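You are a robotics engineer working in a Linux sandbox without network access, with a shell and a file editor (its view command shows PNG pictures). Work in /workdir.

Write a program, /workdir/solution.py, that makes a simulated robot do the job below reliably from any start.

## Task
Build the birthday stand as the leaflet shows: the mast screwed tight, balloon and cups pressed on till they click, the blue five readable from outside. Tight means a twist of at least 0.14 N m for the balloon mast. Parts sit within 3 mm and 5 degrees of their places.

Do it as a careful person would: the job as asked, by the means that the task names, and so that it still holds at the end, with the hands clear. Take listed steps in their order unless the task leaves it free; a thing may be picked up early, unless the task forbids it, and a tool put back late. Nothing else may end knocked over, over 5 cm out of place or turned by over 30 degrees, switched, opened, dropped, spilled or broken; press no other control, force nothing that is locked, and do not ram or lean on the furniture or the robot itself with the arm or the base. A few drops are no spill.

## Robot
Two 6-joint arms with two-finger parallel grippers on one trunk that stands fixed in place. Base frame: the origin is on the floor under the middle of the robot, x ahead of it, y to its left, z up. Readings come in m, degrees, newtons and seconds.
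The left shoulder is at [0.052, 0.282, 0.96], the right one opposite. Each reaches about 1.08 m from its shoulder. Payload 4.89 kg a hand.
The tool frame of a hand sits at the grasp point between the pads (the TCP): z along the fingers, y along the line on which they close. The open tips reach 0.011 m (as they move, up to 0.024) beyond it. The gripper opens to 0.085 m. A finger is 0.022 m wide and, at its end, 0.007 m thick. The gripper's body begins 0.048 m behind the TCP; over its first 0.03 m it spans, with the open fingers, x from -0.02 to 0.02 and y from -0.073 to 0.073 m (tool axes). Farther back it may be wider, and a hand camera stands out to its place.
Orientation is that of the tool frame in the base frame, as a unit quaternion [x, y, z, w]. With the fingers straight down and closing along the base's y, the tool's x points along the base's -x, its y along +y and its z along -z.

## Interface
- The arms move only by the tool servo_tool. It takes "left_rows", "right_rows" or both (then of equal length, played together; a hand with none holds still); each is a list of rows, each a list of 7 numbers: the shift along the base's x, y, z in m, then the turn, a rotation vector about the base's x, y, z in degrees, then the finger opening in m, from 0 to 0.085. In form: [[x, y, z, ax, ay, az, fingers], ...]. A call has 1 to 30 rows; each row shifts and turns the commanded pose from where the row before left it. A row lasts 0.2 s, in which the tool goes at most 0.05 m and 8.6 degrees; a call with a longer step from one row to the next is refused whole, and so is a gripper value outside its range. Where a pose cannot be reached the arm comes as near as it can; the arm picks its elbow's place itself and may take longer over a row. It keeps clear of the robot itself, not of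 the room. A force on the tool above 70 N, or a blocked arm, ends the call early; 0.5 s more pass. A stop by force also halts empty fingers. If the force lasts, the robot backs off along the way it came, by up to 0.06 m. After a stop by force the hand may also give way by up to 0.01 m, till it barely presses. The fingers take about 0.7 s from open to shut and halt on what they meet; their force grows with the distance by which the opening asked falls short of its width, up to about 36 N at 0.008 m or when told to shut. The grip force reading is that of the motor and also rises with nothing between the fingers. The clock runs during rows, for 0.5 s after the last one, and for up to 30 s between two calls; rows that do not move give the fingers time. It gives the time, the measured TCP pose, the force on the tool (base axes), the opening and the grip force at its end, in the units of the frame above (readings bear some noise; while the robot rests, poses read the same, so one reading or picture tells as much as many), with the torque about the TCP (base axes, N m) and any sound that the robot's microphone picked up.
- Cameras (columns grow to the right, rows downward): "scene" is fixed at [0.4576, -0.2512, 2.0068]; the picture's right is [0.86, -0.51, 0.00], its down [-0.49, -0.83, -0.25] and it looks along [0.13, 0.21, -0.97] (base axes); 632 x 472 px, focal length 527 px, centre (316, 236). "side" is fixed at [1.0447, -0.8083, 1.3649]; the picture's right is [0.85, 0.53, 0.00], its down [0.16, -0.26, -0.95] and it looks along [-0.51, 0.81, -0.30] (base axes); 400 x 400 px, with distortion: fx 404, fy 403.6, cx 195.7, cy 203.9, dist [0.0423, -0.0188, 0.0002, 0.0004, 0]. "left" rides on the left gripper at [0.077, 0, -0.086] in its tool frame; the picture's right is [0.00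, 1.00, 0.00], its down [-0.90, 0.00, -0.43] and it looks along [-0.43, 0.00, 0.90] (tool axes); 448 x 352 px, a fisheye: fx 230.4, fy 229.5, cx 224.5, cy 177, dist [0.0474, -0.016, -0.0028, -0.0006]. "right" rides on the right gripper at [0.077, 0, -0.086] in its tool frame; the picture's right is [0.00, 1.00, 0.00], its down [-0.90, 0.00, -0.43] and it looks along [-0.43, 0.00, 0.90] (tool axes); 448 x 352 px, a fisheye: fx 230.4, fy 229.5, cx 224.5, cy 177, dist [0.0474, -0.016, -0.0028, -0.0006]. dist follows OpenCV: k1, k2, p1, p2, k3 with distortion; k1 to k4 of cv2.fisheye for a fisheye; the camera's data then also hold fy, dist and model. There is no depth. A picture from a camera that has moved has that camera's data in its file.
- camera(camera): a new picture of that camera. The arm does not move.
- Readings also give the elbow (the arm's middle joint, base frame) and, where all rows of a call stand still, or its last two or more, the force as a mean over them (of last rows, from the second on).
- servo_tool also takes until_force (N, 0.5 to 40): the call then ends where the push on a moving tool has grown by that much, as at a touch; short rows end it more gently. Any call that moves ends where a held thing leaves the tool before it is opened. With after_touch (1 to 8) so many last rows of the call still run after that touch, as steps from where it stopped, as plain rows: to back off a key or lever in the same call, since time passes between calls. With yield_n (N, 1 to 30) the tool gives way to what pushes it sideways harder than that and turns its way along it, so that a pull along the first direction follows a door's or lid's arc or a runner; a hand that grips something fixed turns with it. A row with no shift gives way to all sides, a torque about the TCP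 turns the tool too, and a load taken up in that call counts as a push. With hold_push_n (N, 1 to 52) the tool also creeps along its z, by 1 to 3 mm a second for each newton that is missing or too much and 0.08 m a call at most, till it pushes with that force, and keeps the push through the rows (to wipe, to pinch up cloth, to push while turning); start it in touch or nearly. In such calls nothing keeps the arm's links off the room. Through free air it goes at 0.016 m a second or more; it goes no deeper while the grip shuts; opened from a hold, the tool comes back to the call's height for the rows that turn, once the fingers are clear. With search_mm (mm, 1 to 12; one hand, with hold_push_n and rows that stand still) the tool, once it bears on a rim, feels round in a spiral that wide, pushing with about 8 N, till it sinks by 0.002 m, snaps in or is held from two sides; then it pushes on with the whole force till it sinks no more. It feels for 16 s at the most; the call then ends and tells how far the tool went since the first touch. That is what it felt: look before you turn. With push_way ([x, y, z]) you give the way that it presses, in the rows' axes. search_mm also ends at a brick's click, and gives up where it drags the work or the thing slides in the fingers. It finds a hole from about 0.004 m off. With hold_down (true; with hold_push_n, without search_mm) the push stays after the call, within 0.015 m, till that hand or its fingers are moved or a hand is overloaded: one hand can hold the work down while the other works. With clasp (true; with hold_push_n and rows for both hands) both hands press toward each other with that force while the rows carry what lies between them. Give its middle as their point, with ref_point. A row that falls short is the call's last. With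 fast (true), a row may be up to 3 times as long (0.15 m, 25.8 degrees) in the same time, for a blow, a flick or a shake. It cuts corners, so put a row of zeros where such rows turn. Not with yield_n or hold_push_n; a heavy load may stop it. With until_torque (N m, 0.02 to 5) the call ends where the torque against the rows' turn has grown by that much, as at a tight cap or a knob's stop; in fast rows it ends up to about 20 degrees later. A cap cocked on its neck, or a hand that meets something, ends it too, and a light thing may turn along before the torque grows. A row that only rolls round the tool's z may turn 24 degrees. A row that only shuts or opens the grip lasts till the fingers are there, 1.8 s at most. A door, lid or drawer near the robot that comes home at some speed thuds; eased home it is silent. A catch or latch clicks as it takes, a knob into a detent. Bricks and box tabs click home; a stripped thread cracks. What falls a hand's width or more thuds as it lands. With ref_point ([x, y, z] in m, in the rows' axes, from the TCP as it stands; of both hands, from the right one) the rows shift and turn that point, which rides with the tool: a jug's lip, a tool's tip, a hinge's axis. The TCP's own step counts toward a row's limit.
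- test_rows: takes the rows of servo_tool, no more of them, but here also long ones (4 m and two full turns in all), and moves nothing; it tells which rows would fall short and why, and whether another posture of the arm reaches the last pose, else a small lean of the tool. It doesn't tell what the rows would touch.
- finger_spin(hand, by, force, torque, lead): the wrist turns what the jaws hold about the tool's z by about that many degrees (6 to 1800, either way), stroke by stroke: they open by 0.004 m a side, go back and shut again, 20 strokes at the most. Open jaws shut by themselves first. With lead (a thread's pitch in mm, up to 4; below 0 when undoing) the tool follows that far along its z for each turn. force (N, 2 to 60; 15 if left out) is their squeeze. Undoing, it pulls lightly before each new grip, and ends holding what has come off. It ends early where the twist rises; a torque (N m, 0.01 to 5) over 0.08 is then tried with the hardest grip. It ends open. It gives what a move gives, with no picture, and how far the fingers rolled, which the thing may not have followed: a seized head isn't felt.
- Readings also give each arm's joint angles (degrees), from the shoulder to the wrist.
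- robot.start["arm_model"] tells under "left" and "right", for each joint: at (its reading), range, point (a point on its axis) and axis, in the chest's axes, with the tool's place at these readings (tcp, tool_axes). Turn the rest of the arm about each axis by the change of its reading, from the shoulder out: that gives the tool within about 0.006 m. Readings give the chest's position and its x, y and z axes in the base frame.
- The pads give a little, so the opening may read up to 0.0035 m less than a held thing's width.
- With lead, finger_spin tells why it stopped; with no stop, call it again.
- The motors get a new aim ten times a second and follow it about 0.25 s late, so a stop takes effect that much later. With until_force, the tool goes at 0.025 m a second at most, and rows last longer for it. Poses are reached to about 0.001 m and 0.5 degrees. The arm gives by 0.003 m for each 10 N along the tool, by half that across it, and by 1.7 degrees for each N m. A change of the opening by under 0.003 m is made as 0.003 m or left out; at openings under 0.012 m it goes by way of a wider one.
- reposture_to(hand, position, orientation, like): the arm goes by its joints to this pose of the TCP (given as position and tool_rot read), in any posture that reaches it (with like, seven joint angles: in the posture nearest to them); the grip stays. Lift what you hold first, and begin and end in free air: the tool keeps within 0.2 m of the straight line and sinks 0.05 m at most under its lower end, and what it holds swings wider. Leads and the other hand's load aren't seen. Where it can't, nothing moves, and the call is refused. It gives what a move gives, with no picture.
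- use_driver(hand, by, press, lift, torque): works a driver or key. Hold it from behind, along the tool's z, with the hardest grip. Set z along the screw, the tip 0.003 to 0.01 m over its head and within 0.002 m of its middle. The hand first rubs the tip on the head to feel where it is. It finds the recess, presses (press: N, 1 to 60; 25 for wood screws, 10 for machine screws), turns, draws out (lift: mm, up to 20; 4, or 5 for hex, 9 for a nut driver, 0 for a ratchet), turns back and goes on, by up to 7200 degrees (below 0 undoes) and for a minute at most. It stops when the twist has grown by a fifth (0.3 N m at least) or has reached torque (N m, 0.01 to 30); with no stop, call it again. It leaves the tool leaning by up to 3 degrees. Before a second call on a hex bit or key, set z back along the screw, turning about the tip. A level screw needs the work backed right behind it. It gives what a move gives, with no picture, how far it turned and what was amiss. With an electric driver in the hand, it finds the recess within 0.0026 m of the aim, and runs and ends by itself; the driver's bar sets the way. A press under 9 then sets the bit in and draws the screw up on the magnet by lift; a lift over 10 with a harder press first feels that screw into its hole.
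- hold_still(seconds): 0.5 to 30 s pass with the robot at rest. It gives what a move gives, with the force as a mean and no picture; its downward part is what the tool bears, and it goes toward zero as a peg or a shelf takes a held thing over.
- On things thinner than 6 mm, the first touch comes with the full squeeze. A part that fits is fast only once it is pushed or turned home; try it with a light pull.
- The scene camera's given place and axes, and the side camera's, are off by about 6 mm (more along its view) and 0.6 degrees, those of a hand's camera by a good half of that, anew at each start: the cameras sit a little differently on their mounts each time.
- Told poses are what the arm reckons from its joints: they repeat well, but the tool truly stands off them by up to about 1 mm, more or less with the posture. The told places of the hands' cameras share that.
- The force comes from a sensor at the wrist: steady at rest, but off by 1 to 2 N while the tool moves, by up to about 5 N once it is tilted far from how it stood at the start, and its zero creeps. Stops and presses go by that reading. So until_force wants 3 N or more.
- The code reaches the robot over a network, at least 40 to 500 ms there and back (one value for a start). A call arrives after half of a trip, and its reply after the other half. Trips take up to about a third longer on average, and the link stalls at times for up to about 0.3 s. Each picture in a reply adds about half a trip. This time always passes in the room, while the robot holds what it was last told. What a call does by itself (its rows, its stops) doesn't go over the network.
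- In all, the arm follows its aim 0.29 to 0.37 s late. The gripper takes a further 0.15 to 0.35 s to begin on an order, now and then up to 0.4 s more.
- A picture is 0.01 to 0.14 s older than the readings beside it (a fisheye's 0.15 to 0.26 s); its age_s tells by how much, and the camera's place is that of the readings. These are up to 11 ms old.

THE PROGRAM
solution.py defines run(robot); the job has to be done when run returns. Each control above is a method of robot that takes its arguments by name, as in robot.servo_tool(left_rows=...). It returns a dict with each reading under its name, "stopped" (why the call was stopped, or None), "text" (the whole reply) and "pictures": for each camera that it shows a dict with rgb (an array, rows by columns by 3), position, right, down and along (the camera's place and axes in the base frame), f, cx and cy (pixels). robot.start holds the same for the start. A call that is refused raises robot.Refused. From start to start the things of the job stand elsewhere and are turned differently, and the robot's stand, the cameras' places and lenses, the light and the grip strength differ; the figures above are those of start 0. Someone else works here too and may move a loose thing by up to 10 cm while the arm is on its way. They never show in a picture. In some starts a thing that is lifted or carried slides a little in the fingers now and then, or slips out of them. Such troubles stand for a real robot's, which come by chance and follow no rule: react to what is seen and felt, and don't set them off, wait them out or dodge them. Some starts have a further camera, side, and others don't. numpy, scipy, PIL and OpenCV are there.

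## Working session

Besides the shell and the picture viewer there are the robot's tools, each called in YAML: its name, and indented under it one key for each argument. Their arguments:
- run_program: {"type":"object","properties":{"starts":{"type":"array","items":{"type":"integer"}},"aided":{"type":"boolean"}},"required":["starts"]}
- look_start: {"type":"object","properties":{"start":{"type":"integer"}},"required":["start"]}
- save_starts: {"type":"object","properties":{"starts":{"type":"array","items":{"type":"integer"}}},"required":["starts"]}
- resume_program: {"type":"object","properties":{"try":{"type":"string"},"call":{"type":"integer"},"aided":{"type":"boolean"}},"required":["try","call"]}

Start 0 reads:
t: 0.0
left_position: [0.4966, 0.2607, 1.2388]
left_tool_rot: [-0.001, 1.0, 0.0, 0.0]
left_force: [0.0, 0.0, 0.0]
left_wrist_torque: [0.0, 0.0, 0.0]
left_gripper_width: 0.0851
left_grip_force: 0.2
left_joint angles: [3.3, -4.7, 0.0, 80.3, 75.7, 90.0, 3.4]
left_elbow: [0.0251, 0.4149, 1.3839]
right_position: [0.4162, -0.2275, 1.2576]
right_tool_rot: [-0.001, 1.0, 0.001, 0.0]
right_force: [0.0, 0.0, 0.0]
right_wrist_torque: [0.0, 0.0, 0.0]
right_gripper_width: 0.0851
right_grip_force: 0.0
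right_joint angles: [9.0, -12.2, 0.0, 83.7, 71.5, 89.9, 8.9]
right_elbow: [-0.03, -0.427, 1.3752]
chest position: [0.0002, -0.0001, 0.9598]
chest axes: [[1.0, 0.0, 0.0], [0.0, 1.0, 0.0], [0.0, 0.0, 1.0]]
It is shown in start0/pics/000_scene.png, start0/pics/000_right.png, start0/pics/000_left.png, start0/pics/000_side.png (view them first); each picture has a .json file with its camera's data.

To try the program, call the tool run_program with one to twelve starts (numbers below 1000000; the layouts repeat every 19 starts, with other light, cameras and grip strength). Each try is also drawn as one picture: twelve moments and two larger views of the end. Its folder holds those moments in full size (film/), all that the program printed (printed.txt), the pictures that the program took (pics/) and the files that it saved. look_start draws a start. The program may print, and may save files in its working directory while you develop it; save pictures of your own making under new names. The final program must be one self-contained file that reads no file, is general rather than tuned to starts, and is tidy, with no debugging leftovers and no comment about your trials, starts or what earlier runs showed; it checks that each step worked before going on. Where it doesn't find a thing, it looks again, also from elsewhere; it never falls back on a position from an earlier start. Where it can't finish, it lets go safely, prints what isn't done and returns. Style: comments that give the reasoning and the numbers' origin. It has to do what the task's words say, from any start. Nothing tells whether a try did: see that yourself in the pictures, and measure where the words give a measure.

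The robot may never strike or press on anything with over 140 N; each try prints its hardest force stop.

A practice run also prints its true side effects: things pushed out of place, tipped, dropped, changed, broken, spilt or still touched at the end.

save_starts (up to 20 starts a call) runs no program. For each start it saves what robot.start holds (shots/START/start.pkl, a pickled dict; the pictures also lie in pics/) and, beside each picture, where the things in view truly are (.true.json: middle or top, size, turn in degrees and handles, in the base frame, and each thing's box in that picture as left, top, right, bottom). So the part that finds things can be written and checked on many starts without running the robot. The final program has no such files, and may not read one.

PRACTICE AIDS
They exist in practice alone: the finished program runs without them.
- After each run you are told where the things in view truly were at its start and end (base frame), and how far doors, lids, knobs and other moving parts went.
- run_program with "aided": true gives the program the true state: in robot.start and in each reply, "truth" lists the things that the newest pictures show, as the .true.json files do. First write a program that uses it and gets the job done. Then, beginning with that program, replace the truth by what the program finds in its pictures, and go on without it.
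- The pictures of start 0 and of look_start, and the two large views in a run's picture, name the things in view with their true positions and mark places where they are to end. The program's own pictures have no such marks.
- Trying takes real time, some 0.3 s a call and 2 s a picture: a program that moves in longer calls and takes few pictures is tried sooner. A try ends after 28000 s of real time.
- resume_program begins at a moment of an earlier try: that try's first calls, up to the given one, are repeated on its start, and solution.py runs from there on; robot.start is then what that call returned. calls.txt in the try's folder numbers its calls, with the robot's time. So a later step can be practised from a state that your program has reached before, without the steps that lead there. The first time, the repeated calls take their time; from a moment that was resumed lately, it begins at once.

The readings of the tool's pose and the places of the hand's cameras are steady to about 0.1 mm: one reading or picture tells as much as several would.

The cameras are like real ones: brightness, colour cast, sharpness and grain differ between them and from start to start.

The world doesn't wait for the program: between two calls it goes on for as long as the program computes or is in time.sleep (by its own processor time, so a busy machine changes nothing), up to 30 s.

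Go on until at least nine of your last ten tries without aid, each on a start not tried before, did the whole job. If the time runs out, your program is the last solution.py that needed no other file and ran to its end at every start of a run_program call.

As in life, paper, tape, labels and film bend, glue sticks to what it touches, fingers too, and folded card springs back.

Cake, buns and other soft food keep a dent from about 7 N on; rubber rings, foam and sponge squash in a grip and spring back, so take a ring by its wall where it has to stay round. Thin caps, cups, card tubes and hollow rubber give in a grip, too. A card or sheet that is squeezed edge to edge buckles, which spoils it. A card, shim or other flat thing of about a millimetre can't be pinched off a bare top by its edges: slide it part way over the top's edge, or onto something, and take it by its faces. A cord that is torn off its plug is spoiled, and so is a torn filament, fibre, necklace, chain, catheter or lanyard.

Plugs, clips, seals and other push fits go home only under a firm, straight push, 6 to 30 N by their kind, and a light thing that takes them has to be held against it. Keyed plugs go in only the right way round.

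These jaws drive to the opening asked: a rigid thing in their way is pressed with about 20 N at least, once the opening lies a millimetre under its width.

```bash
cd /workdir; ls -laR . | head -50; cat start0/pics/*.json | head -200; nproc; free -g; python3 --version
```

```text
.:
total 16
drwxr-xr-x  4 agent agent 4096 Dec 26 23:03 .
drwxr-xr-x 22 root  root  4096 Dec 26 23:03 ..
drwxr-xr-x  2 agent agent 4096 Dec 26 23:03 pics
drwxr-xr-x  3 agent agent 4096 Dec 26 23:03 start0

./pics:
total 8
drwxr-xr-x 2 agent agent 4096 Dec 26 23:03 .
drwxr-xr-x 4 agent agent 4096 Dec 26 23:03 ..

./start0:
total 12
drwxr-xr-x 3 agent agent 4096 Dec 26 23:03 .
drwxr-xr-x 4 agent agent 4096 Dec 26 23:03 ..
drwxr-xr-x 2 agent agent 4096 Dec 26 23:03 pics

./start0/pics:
total 1220
drwxr-xr-x 2 agent agent   4096 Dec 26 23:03 .
drwxr-xr-x 3 agent agent   4096 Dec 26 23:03 ..
-rw-r--r-- 1 agent agent    272 Jan  1  1970 000_left.json
-rw-r--r-- 1 agent agent 264251 Jan  1  1970 000_left.png
-rw-r--r-- 1 agent agent    272 Jan  1  1970 000_right.json
-rw-r--r-- 1 agent agent 264687 Jan  1  1970 000_right.png
-rw-r--r-- 1 agent agent    199 Jan  1  1970 000_scene.json
-rw-r--r-- 1 agent agent 424629 Jan  1  1970 000_scene.png
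-rw-r--r-- 1 agent agent    275 Jan  1  1970 000_side.json
-rw-r--r-- 1 agent agent 264347 Jan  1  1970 000_side.png
{"position": [0.4201, 0.2609, 1.3256], "right": [-0.0014, 1.0, 0.0001], "down": [0.9029, 0.0012, 0.4299], "along": [0.4299, 0.0006, -0.9029], "f": 230.4, "cx": 224.5, "cy": 177.0, "fy": 229.5, "dist": [0.0474, -0.016, -0.0028, -0.0006], "model": "fisheye", "age_s": 0.201}{"position": [0.3388, -0.2275, 1.344], "right": [-0.0013, 1.0, 0.0018], "down": [0.9034, 0.0005, 0.4289], "along": [0.4289, 0.0022, -0.9034], "f": 230.4, "cx": 224.5, "cy": 177.0, "fy": 229.5, "dist": [0.0474, -0.016, -0.0028, -0.0006], "model": "fisheye", "age_s": 0.213}{"position": [0.4576, -0.2512, 2.0068], "right": [0.8607, -0.5091, 0.0], "down": [-0.4933, -0.8339, -0.2476], "along": [0.1261, 0.2131, -0.9689], "f": 527.4, "cx": 316.0, "cy": 236.0, "age_s": 0.033}{"position": [1.0447, -0.8083, 1.3649], "right": [0.8464, 0.5326, 0.0], "down": [0.162, -0.2574, -0.9526], "along": [-0.5074, 0.8063, -0.3041], "f": 404.0, "cx": 195.7, "cy": 203.9, "fy": 403.6, "dist": [0.0423, -0.0188, 0.0002, 0.0004, 0], "model": "radial", "age_s": 0.025}2
               total        used        free      shared  buff/cache   available
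Mem:               3           0           3           0           0           3
Swap:              0           0           0
Python 3.13.15
```

View /workdir/start0/pics/000_scene.png

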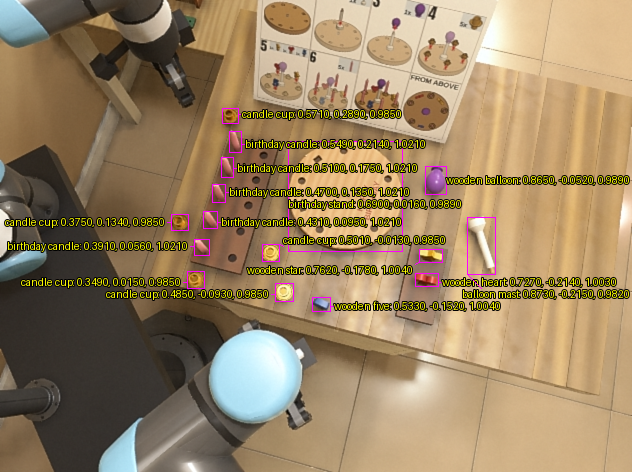

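View /workdir/start0/pics/000_right.png

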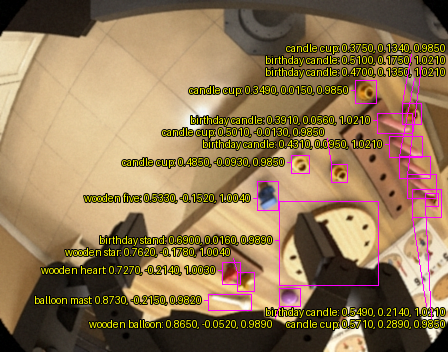

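View /workdir/start0/pics/000_left.png

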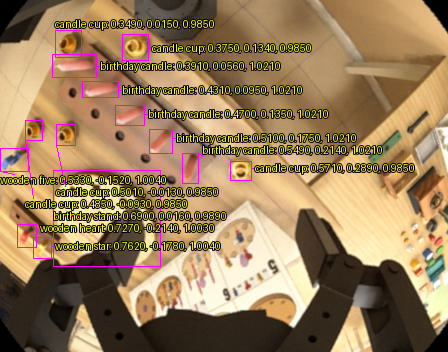

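View /workdir/start0/pics/000_side.png

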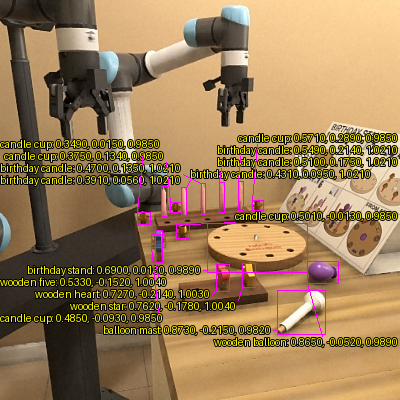

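save_starts:
  starts: [0,1,2,3,4,5,6,7,8,9,10,11,12,13,14,15,16,17,18]

```text
shots/0: start.pkl, pics/000_scene.true.json, pics/000_right.true.json, pics/000_left.true.json, pics/000_side.true.json
shots/1: start.pkl, pics/000_scene.true.json, pics/000_right.true.json, pics/000_left.true.json, pics/000_side.true.json
shots/2: start.pkl, pics/000_scene.true.json, pics/000_right.true.json, pics/000_left.true.json, pics/000_side.true.json
shots/3: start.pkl, pics/000_scene.true.json, pics/000_right.true.json, pics/000_left.true.json, pics/000_side.true.json
shots/4: start.pkl, pics/000_scene.true.json, pics/000_right.true.json, pics/000_left.true.json, pics/000_side.true.json
shots/5: start.pkl, pics/000_scene.true.json, pics/000_right.true.json, pics/000_left.true.json, pics/000_side.true.json
shots/6: start.pkl, pics/000_scene.true.json, pics/000_right.true.json, pics/000_left.true.json, pics/000_side.true.json
shots/7: start.pkl, pics/000_scene.true.json, pics/000_right.true.json, pics/000_left.true.json, pics/000_side.true.json
shots/8: start.pkl, pics/000_scene.true.json, pics/000_right.true.json, pics/000_left.true.json, pics/000_side.true.json
shots/9: start.pkl, pics/000_scene.true.json, pics/000_right.true.json, pics/000_left.true.json, pics/000_side.true.json
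shots/10: start.pkl, pics/000_scene.true.json, pics/000_right.true.json, pics/000_left.true.json, pics/000_side.true.json
shots/11: start.pkl, pics/000_scene.true.json, pics/000_right.true.json, pics/000_left.true.json, pics/000_side.true.json
shots/12: start.pkl, pics/000_scene.true.json, pics/000_right.true.json, pics/000_left.true.json, pics/000_side.true.json
shots/13: start.pkl, pics/000_scene.true.json, pics/000_right.true.json, pics/000_left.true.json, pics/000_side.true.json
shots/14: start.pkl, pics/000_scene.true.json, pics/000_right.true.json, pics/000_left.true.json, pics/000_side.true.json
shots/15: start.pkl, pics/000_scene.true.json, pics/000_right.true.json, pics/000_left.true.json, pics/000_side.true.json
shots/16: start.pkl, pics/000_scene.true.json, pics/000_right.true.json, pics/000_left.true.json, pics/000_side.true.json
shots/17: start.pkl, pics/000_scene.true.json, pics/000_right.true.json, pics/000_left.true.json, pics/000_side.true.json
shots/18: start.pkl, pics/000_scene.true.json, pics/000_right.true.json, pics/000_left.true.json, pics/000_side.true.json
```

```bash
cd /workdir; ls -R shots/0; cat shots/0/pics/000_scene.true.json; python3 -c "
import pickle
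s=pickle.load(open('shots/0/start.pkl','rb'))
for k,v in s.items():
    if k=='pictures':
        for c,p in v.items(): print(c,{a:(b.shape if a=='rgb' else b) for a,b in p.items()})
    else: print(k,repr(v))
"; pip list 2>/dev/null
```

```text
shots/0:
pics
start.pkl

shots/0/pics:
000_left.json
000_left.png
000_left.true.json
000_right.json
000_right.png
000_right.true.json
000_scene.json
000_scene.png
000_scene.true.json
000_side.json
000_side.png
000_side.true.json
{"time_s": 0.0, "things": [{"name": "birthday stand", "centre": [0.69, 0.016, 0.989], "size": [0.23, 0.23, 0.038], "yaw": 43.0, "tilt": 0, "foot_top_z": [0.97, 1.008], "box": [288, 141, 402, 251]}, {"name": "birthday candle", "centre": [0.391, 0.056, 1.021], "size": [0.013, 0.013, 0.092], "yaw": -45.0, "tilt": 0, "foot_top_z": [0.975, 1.067], "box": [194, 239, 209, 255]}, {"name": "birthday candle", "centre": [0.431, 0.095, 1.021], "size": [0.013, 0.013, 0.092], "yaw": -45.0, "tilt": 0, "foot_top_z": [0.975, 1.067], "box": [203, 211, 217, 228]}, {"name": "birthday candle", "centre": [0.47, 0.135, 1.021], "size": [0.013, 0.013, 0.092], "yaw": -45.0, "tilt": 0, "foot_top_z": [0.975, 1.067], "box": [212, 184, 225, 202]}, {"name": "birthday candle", "centre": [0.51, 0.175, 1.021], "size": [0.013, 0.013, 0.092], "yaw": -45.0, "tilt": 0, "foot_top_z": [0.975, 1.067], "box": [221, 157, 233, 177]}, {"name": "birthday candle", "centre": [0.549, 0.214, 1.021], "size": [0.013, 0.013, 0.092], "yaw": -45.0, "tilt": 0, "foot_top_z": [0.975, 1.067], "box": [229, 131, 241, 152]}, {"name": "wooden five", "centre": [0.533, -0.152, 1.004], "size": [0.032, 0.012, 0.068], "yaw": -55.0, "tilt": 0, "foot_top_z": [0.97, 1.038], "box": [312, 297, 330, 311]}, {"name": "wooden heart", "centre": [0.727, -0.214, 1.003], "size": [0.042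, 0.012, 0.055], "yaw": -45.0, "tilt": 0, "foot_top_z": [0.975, 1.03], "box": [415, 273, 438, 286]}, {"name": "wooden star", "centre": [0.762, -0.178, 1.004], "size": [0.044, 0.012, 0.058], "yaw": -45.0, "tilt": 0, "foot_top_z": [0.975, 1.033], "box": [419, 249, 442, 262]}, {"name": "candle cup", "centre": [0.501, -0.013, 0.985], "size": [0.032, 0.032, 0.031], "yaw": 125.0, "tilt": 0, "foot_top_z": [0.97, 1.001], "box": [262, 244, 279, 261]}, {"name": "candle cup", "centre": [0.571, 0.289, 0.985], "size": [0.032, 0.032, 0.031], "yaw": 2.0, "tilt": 0, "foot_top_z": [0.97, 1.001], "box": [222, 108, 238, 123]}, {"name": "candle cup", "centre": [0.375, 0.134, 0.985], "size": [0.032, 0.032, 0.031], "yaw": 155.0, "tilt": 0, "foot_top_z": [0.97, 1.001], "box": [171, 214, 188, 230]}, {"name": "candle cup", "centre": [0.349, 0.015, 0.985], "size": [0.032, 0.032, 0.031], "yaw": 149.0, "tilt": 0, "foot_top_z": [0.97, 1.001], "box": [187, 271, 204, 288]}, {"name": "candle cup", "centre": [0.485, -0.093, 0.985], "size": [0.032, 0.032, 0.031], "yaw": -36.0, "tilt": 0, "foot_top_z": [0.97, 1.001], "box": [275, 283, 293, 301]}, {"name": "balloon mast", "centre": [0.873, -0.215, 0.982], "size": [0.034, 0.034, 0.112], "yaw": -50.0, "tilt": 97, "foot_top_z": [0.956, 1.008], "box": [467, 217, 495, 274]}, {"name": "wooden balloon", "centre": [0.865, -0.052, 0.989], "size": [0.042, 0.04, 0.054], "yaw": -43.0, "tilt": 79, "foot_top_z": [0.964, 1.013], "box": [425, 166, 446, 194]}]}stopped None
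text 't: 0.0\nleft_position: [0.4966, 0.2607, 1.2388]\nleft_tool_rot: [-0.001, 1.0, 0.0, 0.0]\nleft_force: [0.0, 0.0, 0.0]\nleft_wrist_torque: [0.0, 0.0, 0.0]\nleft_gripper_width: 0.0851\nleft_grip_force: 0.2\nleft_joint angles: [3.3, -4.7, 0.0, 80.3, 75.7, 90.0, 3.4]\nleft_elbow: [0.0251, 0.4149, 1.3839]\nright_position: [0.4162, -0.2275, 1.2576]\nright_tool_rot: [-0.001, 1.0, 0.001, 0.0]\nright_force: [0.0, 0.0, 0.0]\nright_wrist_torque: [0.0, 0.0, 0.0]\nright_gripper_width: 0.0851\nright_grip_force: 0.0\nright_joint angles: [9.0, -12.2, 0.0, 83.7, 71.5, 89.9, 8.9]\nright_elbow: [-0.03, -0.427, 1.3752]\nchest position: [0.0002, -0.0001, 0.9598]\nchest axes: [[1.0, 0.0, 0.0], [0.0, 1.0, 0.0], [0.0, 0.0, 1.0]]'
t 0.0
left_position [0.4966, 0.2607, 1.2388]
left_tool_rot [-0.001, 1.0, 0.0, 0.0]
left_force [0.0, 0.0, 0.0]
left_wrist_torque [0.0, 0.0, 0.0]
left_gripper_width 0.0851
left_grip_force 0.2
left_joint angles [3.3, -4.7, 0.0, 80.3, 75.7, 90.0, 3.4]
left_elbow [0.0251, 0.4149, 1.3839]
right_position [0.4162, -0.2275, 1.2576]
right_tool_rot [-0.001, 1.0, 0.001, 0.0]
right_force [0.0, 0.0, 0.0]
right_wrist_torque [0.0, 0.0, 0.0]
right_gripper_width 0.0851
right_grip_force 0.0
right_joint angles [9.0, -12.2, 0.0, 83.7, 71.5, 89.9, 8.9]
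right_elbow [-0.03, -0.427, 1.3752]
chest position [0.0002, -0.0001, 0.9598]
chest axes [[1.0, 0.0, 0.0], [0.0, 1.0, 0.0], [0.0, 0.0, 1.0]]
scene {'position': array([ 0.4576, -0.2512,  2.0068]), 'right': array([ 0.8607, -0.5091,  0.    ]), 'down': array([-0.4933, -0.8339, -0.2476]), 'along': array([ 0.1261,  0.2131, -0.9689]), 'f': 527.4, 'cx': 316.0, 'cy': 236.0, 'age_s': 0.033, 'rgb': (472, 632, 3)}
right {'position': array([ 0.3388, -0.2275,  1.344 ]), 'right': array([-0.0013,  1.    ,  0.0018]), 'down': array([9.034e-01, 5.000e-04, 4.289e-01]), 'along': array([ 0.4289,  0.0022, -0.9034]), 'f': 230.4, 'cx': 224.5, 'cy': 177.0, 'fy': 229.5, 'dist': array([ 0.0474, -0.016 , -0.0028, -0.0006]), 'model': 'fisheye', 'age_s': 0.213, 'rgb': (352, 448, 3)}
left {'position': array([0.4201, 0.2609, 1.3256]), 'right': array([-1.4e-03,  1.0e+00,  1.0e-04]), 'down': array([0.9029, 0.0012, 0.4299]), 'along': array([ 4.299e-01,  6.000e-04, -9.029e-01]), 'f': 230.4, 'cx': 224.5, 'cy': 177.0, 'fy': 229.5, 'dist': array([ 0.0474, -0.016 , -0.0028, -0.0006]), 'model': 'fisheye', 'age_s': 0.201, 'rgb': (352, 448, 3)}
side {'position': array([ 1.0447, -0.8083,  1.3649]), 'right': array([0.8464, 0.5326, 0.    ]), 'down': array([ 0.162 , -0.2574, -0.9526]), 'along': array([-0.5074,  0.8063, -0.3041]), 'f': 404.0, 'cx': 195.7, 'cy': 203.9, 'fy': 403.6, 'dist': array([ 0.0423, -0.0188,  0.0002,  0.0004,  0.    ]), 'model': 'radial', 'age_s': 0.025, 'rgb': (400, 400, 3)}
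arm_model {'left': {'at': [3.29, -4.7, 0.0, 80.34, 75.67, 90.02, 3.36], 'range': [[-170.0, 170.0], [-95.0, 112.0], [0.0, 0.0], [2.0, 164.0], [-66.0, 273.0], [-170.0, 170.0], [-175.0, 175.0]], 'point': [[0.06, 0.42, 0.0], [0.0521, 0.2822, 0.0], [0.0521, 0.2822, 0.0], [0.0248, 0.415, 0.4236], [0.4039, 0.3932, 0.5209], [0.3966, 0.2664, 0.5209], [0.4965, 0.2607, 0.4209]], 'axis': [[0.0, 0.0, -1.0], [0.0574, 0.9983, 0.0], [0.0, 0.0, 0.0], [0.0574, 0.9983, 0.0], [-0.0574, -0.9983, 0.0], [0.9984, -0.0574, 0.0006], [-0.0006, -0.0003, 1.0]], 'slides': [False, False, False, False, False, False, False], 'tcp': [0.4966, 0.2607, 0.2789], 'tool_axes': [[-1.0, -0.0011, -0.0006], [-0.0011, 1.0, 0.0003], [0.0006, 0.0003, -1.0]]}, 'right': {'at': [9.01, -12.2, 0.0, 83.71, 71.51, 89.89, 8.94], 'range': [[-170.0, 170.0], [-95.0, 112.0], [0.0, 0.0], [2.0, 164.0], [-66.0, 273.0], [-170.0, 170.0], [-175.0, 175.0]], 'point': [[0.06, -0.42, 0.0], [0.0384, -0.2837, 0.0], [0.0384, -0.2837, 0.0], [-0.0298, -0.4271, 0.4154], [0.3374, -0.369, 0.5397], [0.3175, -0.2435, 0.5397], [0.4162, -0.2277, 0.4397]], 'axis': [[0.0, 0.0, 1.0], [-0.1565, 0.9877, 0.0], [0.0, 0.0, 0.0], [-0.1565, 0.9877, 0.0], [0.1565, -0.9877, 0.0], [-0.9877, -0.1565, 0.0001], [-0.0004, 0.0019, -1.0]], 'slides': [False, False, False, False, False, False, False], 'tcp': [0.4162, -0.2274, 0.2977], 'tool_axes': [[-1.0, -0.0011, 0.0004], [-0.0011, 1.0, 0.0019], [-0.0004, 0.0019, -1.0]]}}
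```

```bash
cd /workdir; mkdir -p v; python3 -c "
import cv2,numpy as np
a=cv2.imread('shots/0/pics/000_scene.png'); cv2.imwrite('v/a.png',cv2.resize(a[0:340,140:540],None,fx=3.5,fy=3.5,interpolation=cv2.INTER_CUBIC))
a=cv2.imread('shots/0/pics/000_side.png'); cv2.imwrite('v/b.png',cv2.resize(a[100:360,120:400],None,fx=4.5,fy=4.5,interpolation=cv2.INTER_CUBIC))
ims=[cv2.imread(f'shots/{i}/pics/000_scene.png') for i in range(19)]
for k in range(0,19,6):
    g=ims[k:k+6]
    while len(g)<6: g.append(np.zeros_like(ims[0]))
    print([x.shape for x in g])
    g=[cv2.resize(x,(632,472)) for x in g]
    cv2.imwrite(f'v/m{k}.png',np.vstack([np.hstack(g[:3]),np.hstack(g[3:])]))
"; python3 -c "import scipy,cv2,numpy,PIL;print(scipy.__version__,cv2.__version__,numpy.__version__,PIL.__version__)"; python3 -c "import matplotlib"; python3 -c "import torch"; python3 -c "import sklearn"; which gcc g++ cc
```

```text
[(472, 632, 3), (472, 632, 3), (472, 632, 3), (472, 632, 3), (472, 632, 3), (472, 632, 3)]
[(472, 632, 3), (472, 632, 3), (472, 632, 3), (472, 632, 3), (472, 632, 3), (472, 632, 3)]
[(472, 632, 3), (472, 632, 3), (472, 632, 3), (472, 632, 3), (472, 632, 3), (472, 632, 3)]
[(472, 632, 3), (472, 632, 3), (472, 632, 3), (472, 632, 3), (472, 632, 3), (472, 632, 3)]
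1.16.1 4.12.0 2.3.5 12.3.0Traceback (most recent call last):
  File "<string>", line 1, in <module>
    import matplotlib
ModuleNotFoundError: No module named 'matplotlib'
Traceback (most recent call last):
  File "<string>", line 1, in <module>
    import torch
ModuleNotFoundError: No module named 'torch'
Traceback (most recent call last):
  File "<string>", line 1, in <module>
    import sklearn
ModuleNotFoundError: No module named 'sklearn'
which: no gcc in (/usr/local/sbin:/usr/local/bin:/usr/sbin:/usr/bin:/sbin:/bin)
which: no g++ in (/usr/local/sbin:/usr/local/bin:/usr/sbin:/usr/bin:/sbin:/bin)
which: no cc in (/usr/local/sbin:/usr/local/bin:/usr/sbin:/usr/bin:/sbin:/bin)
```

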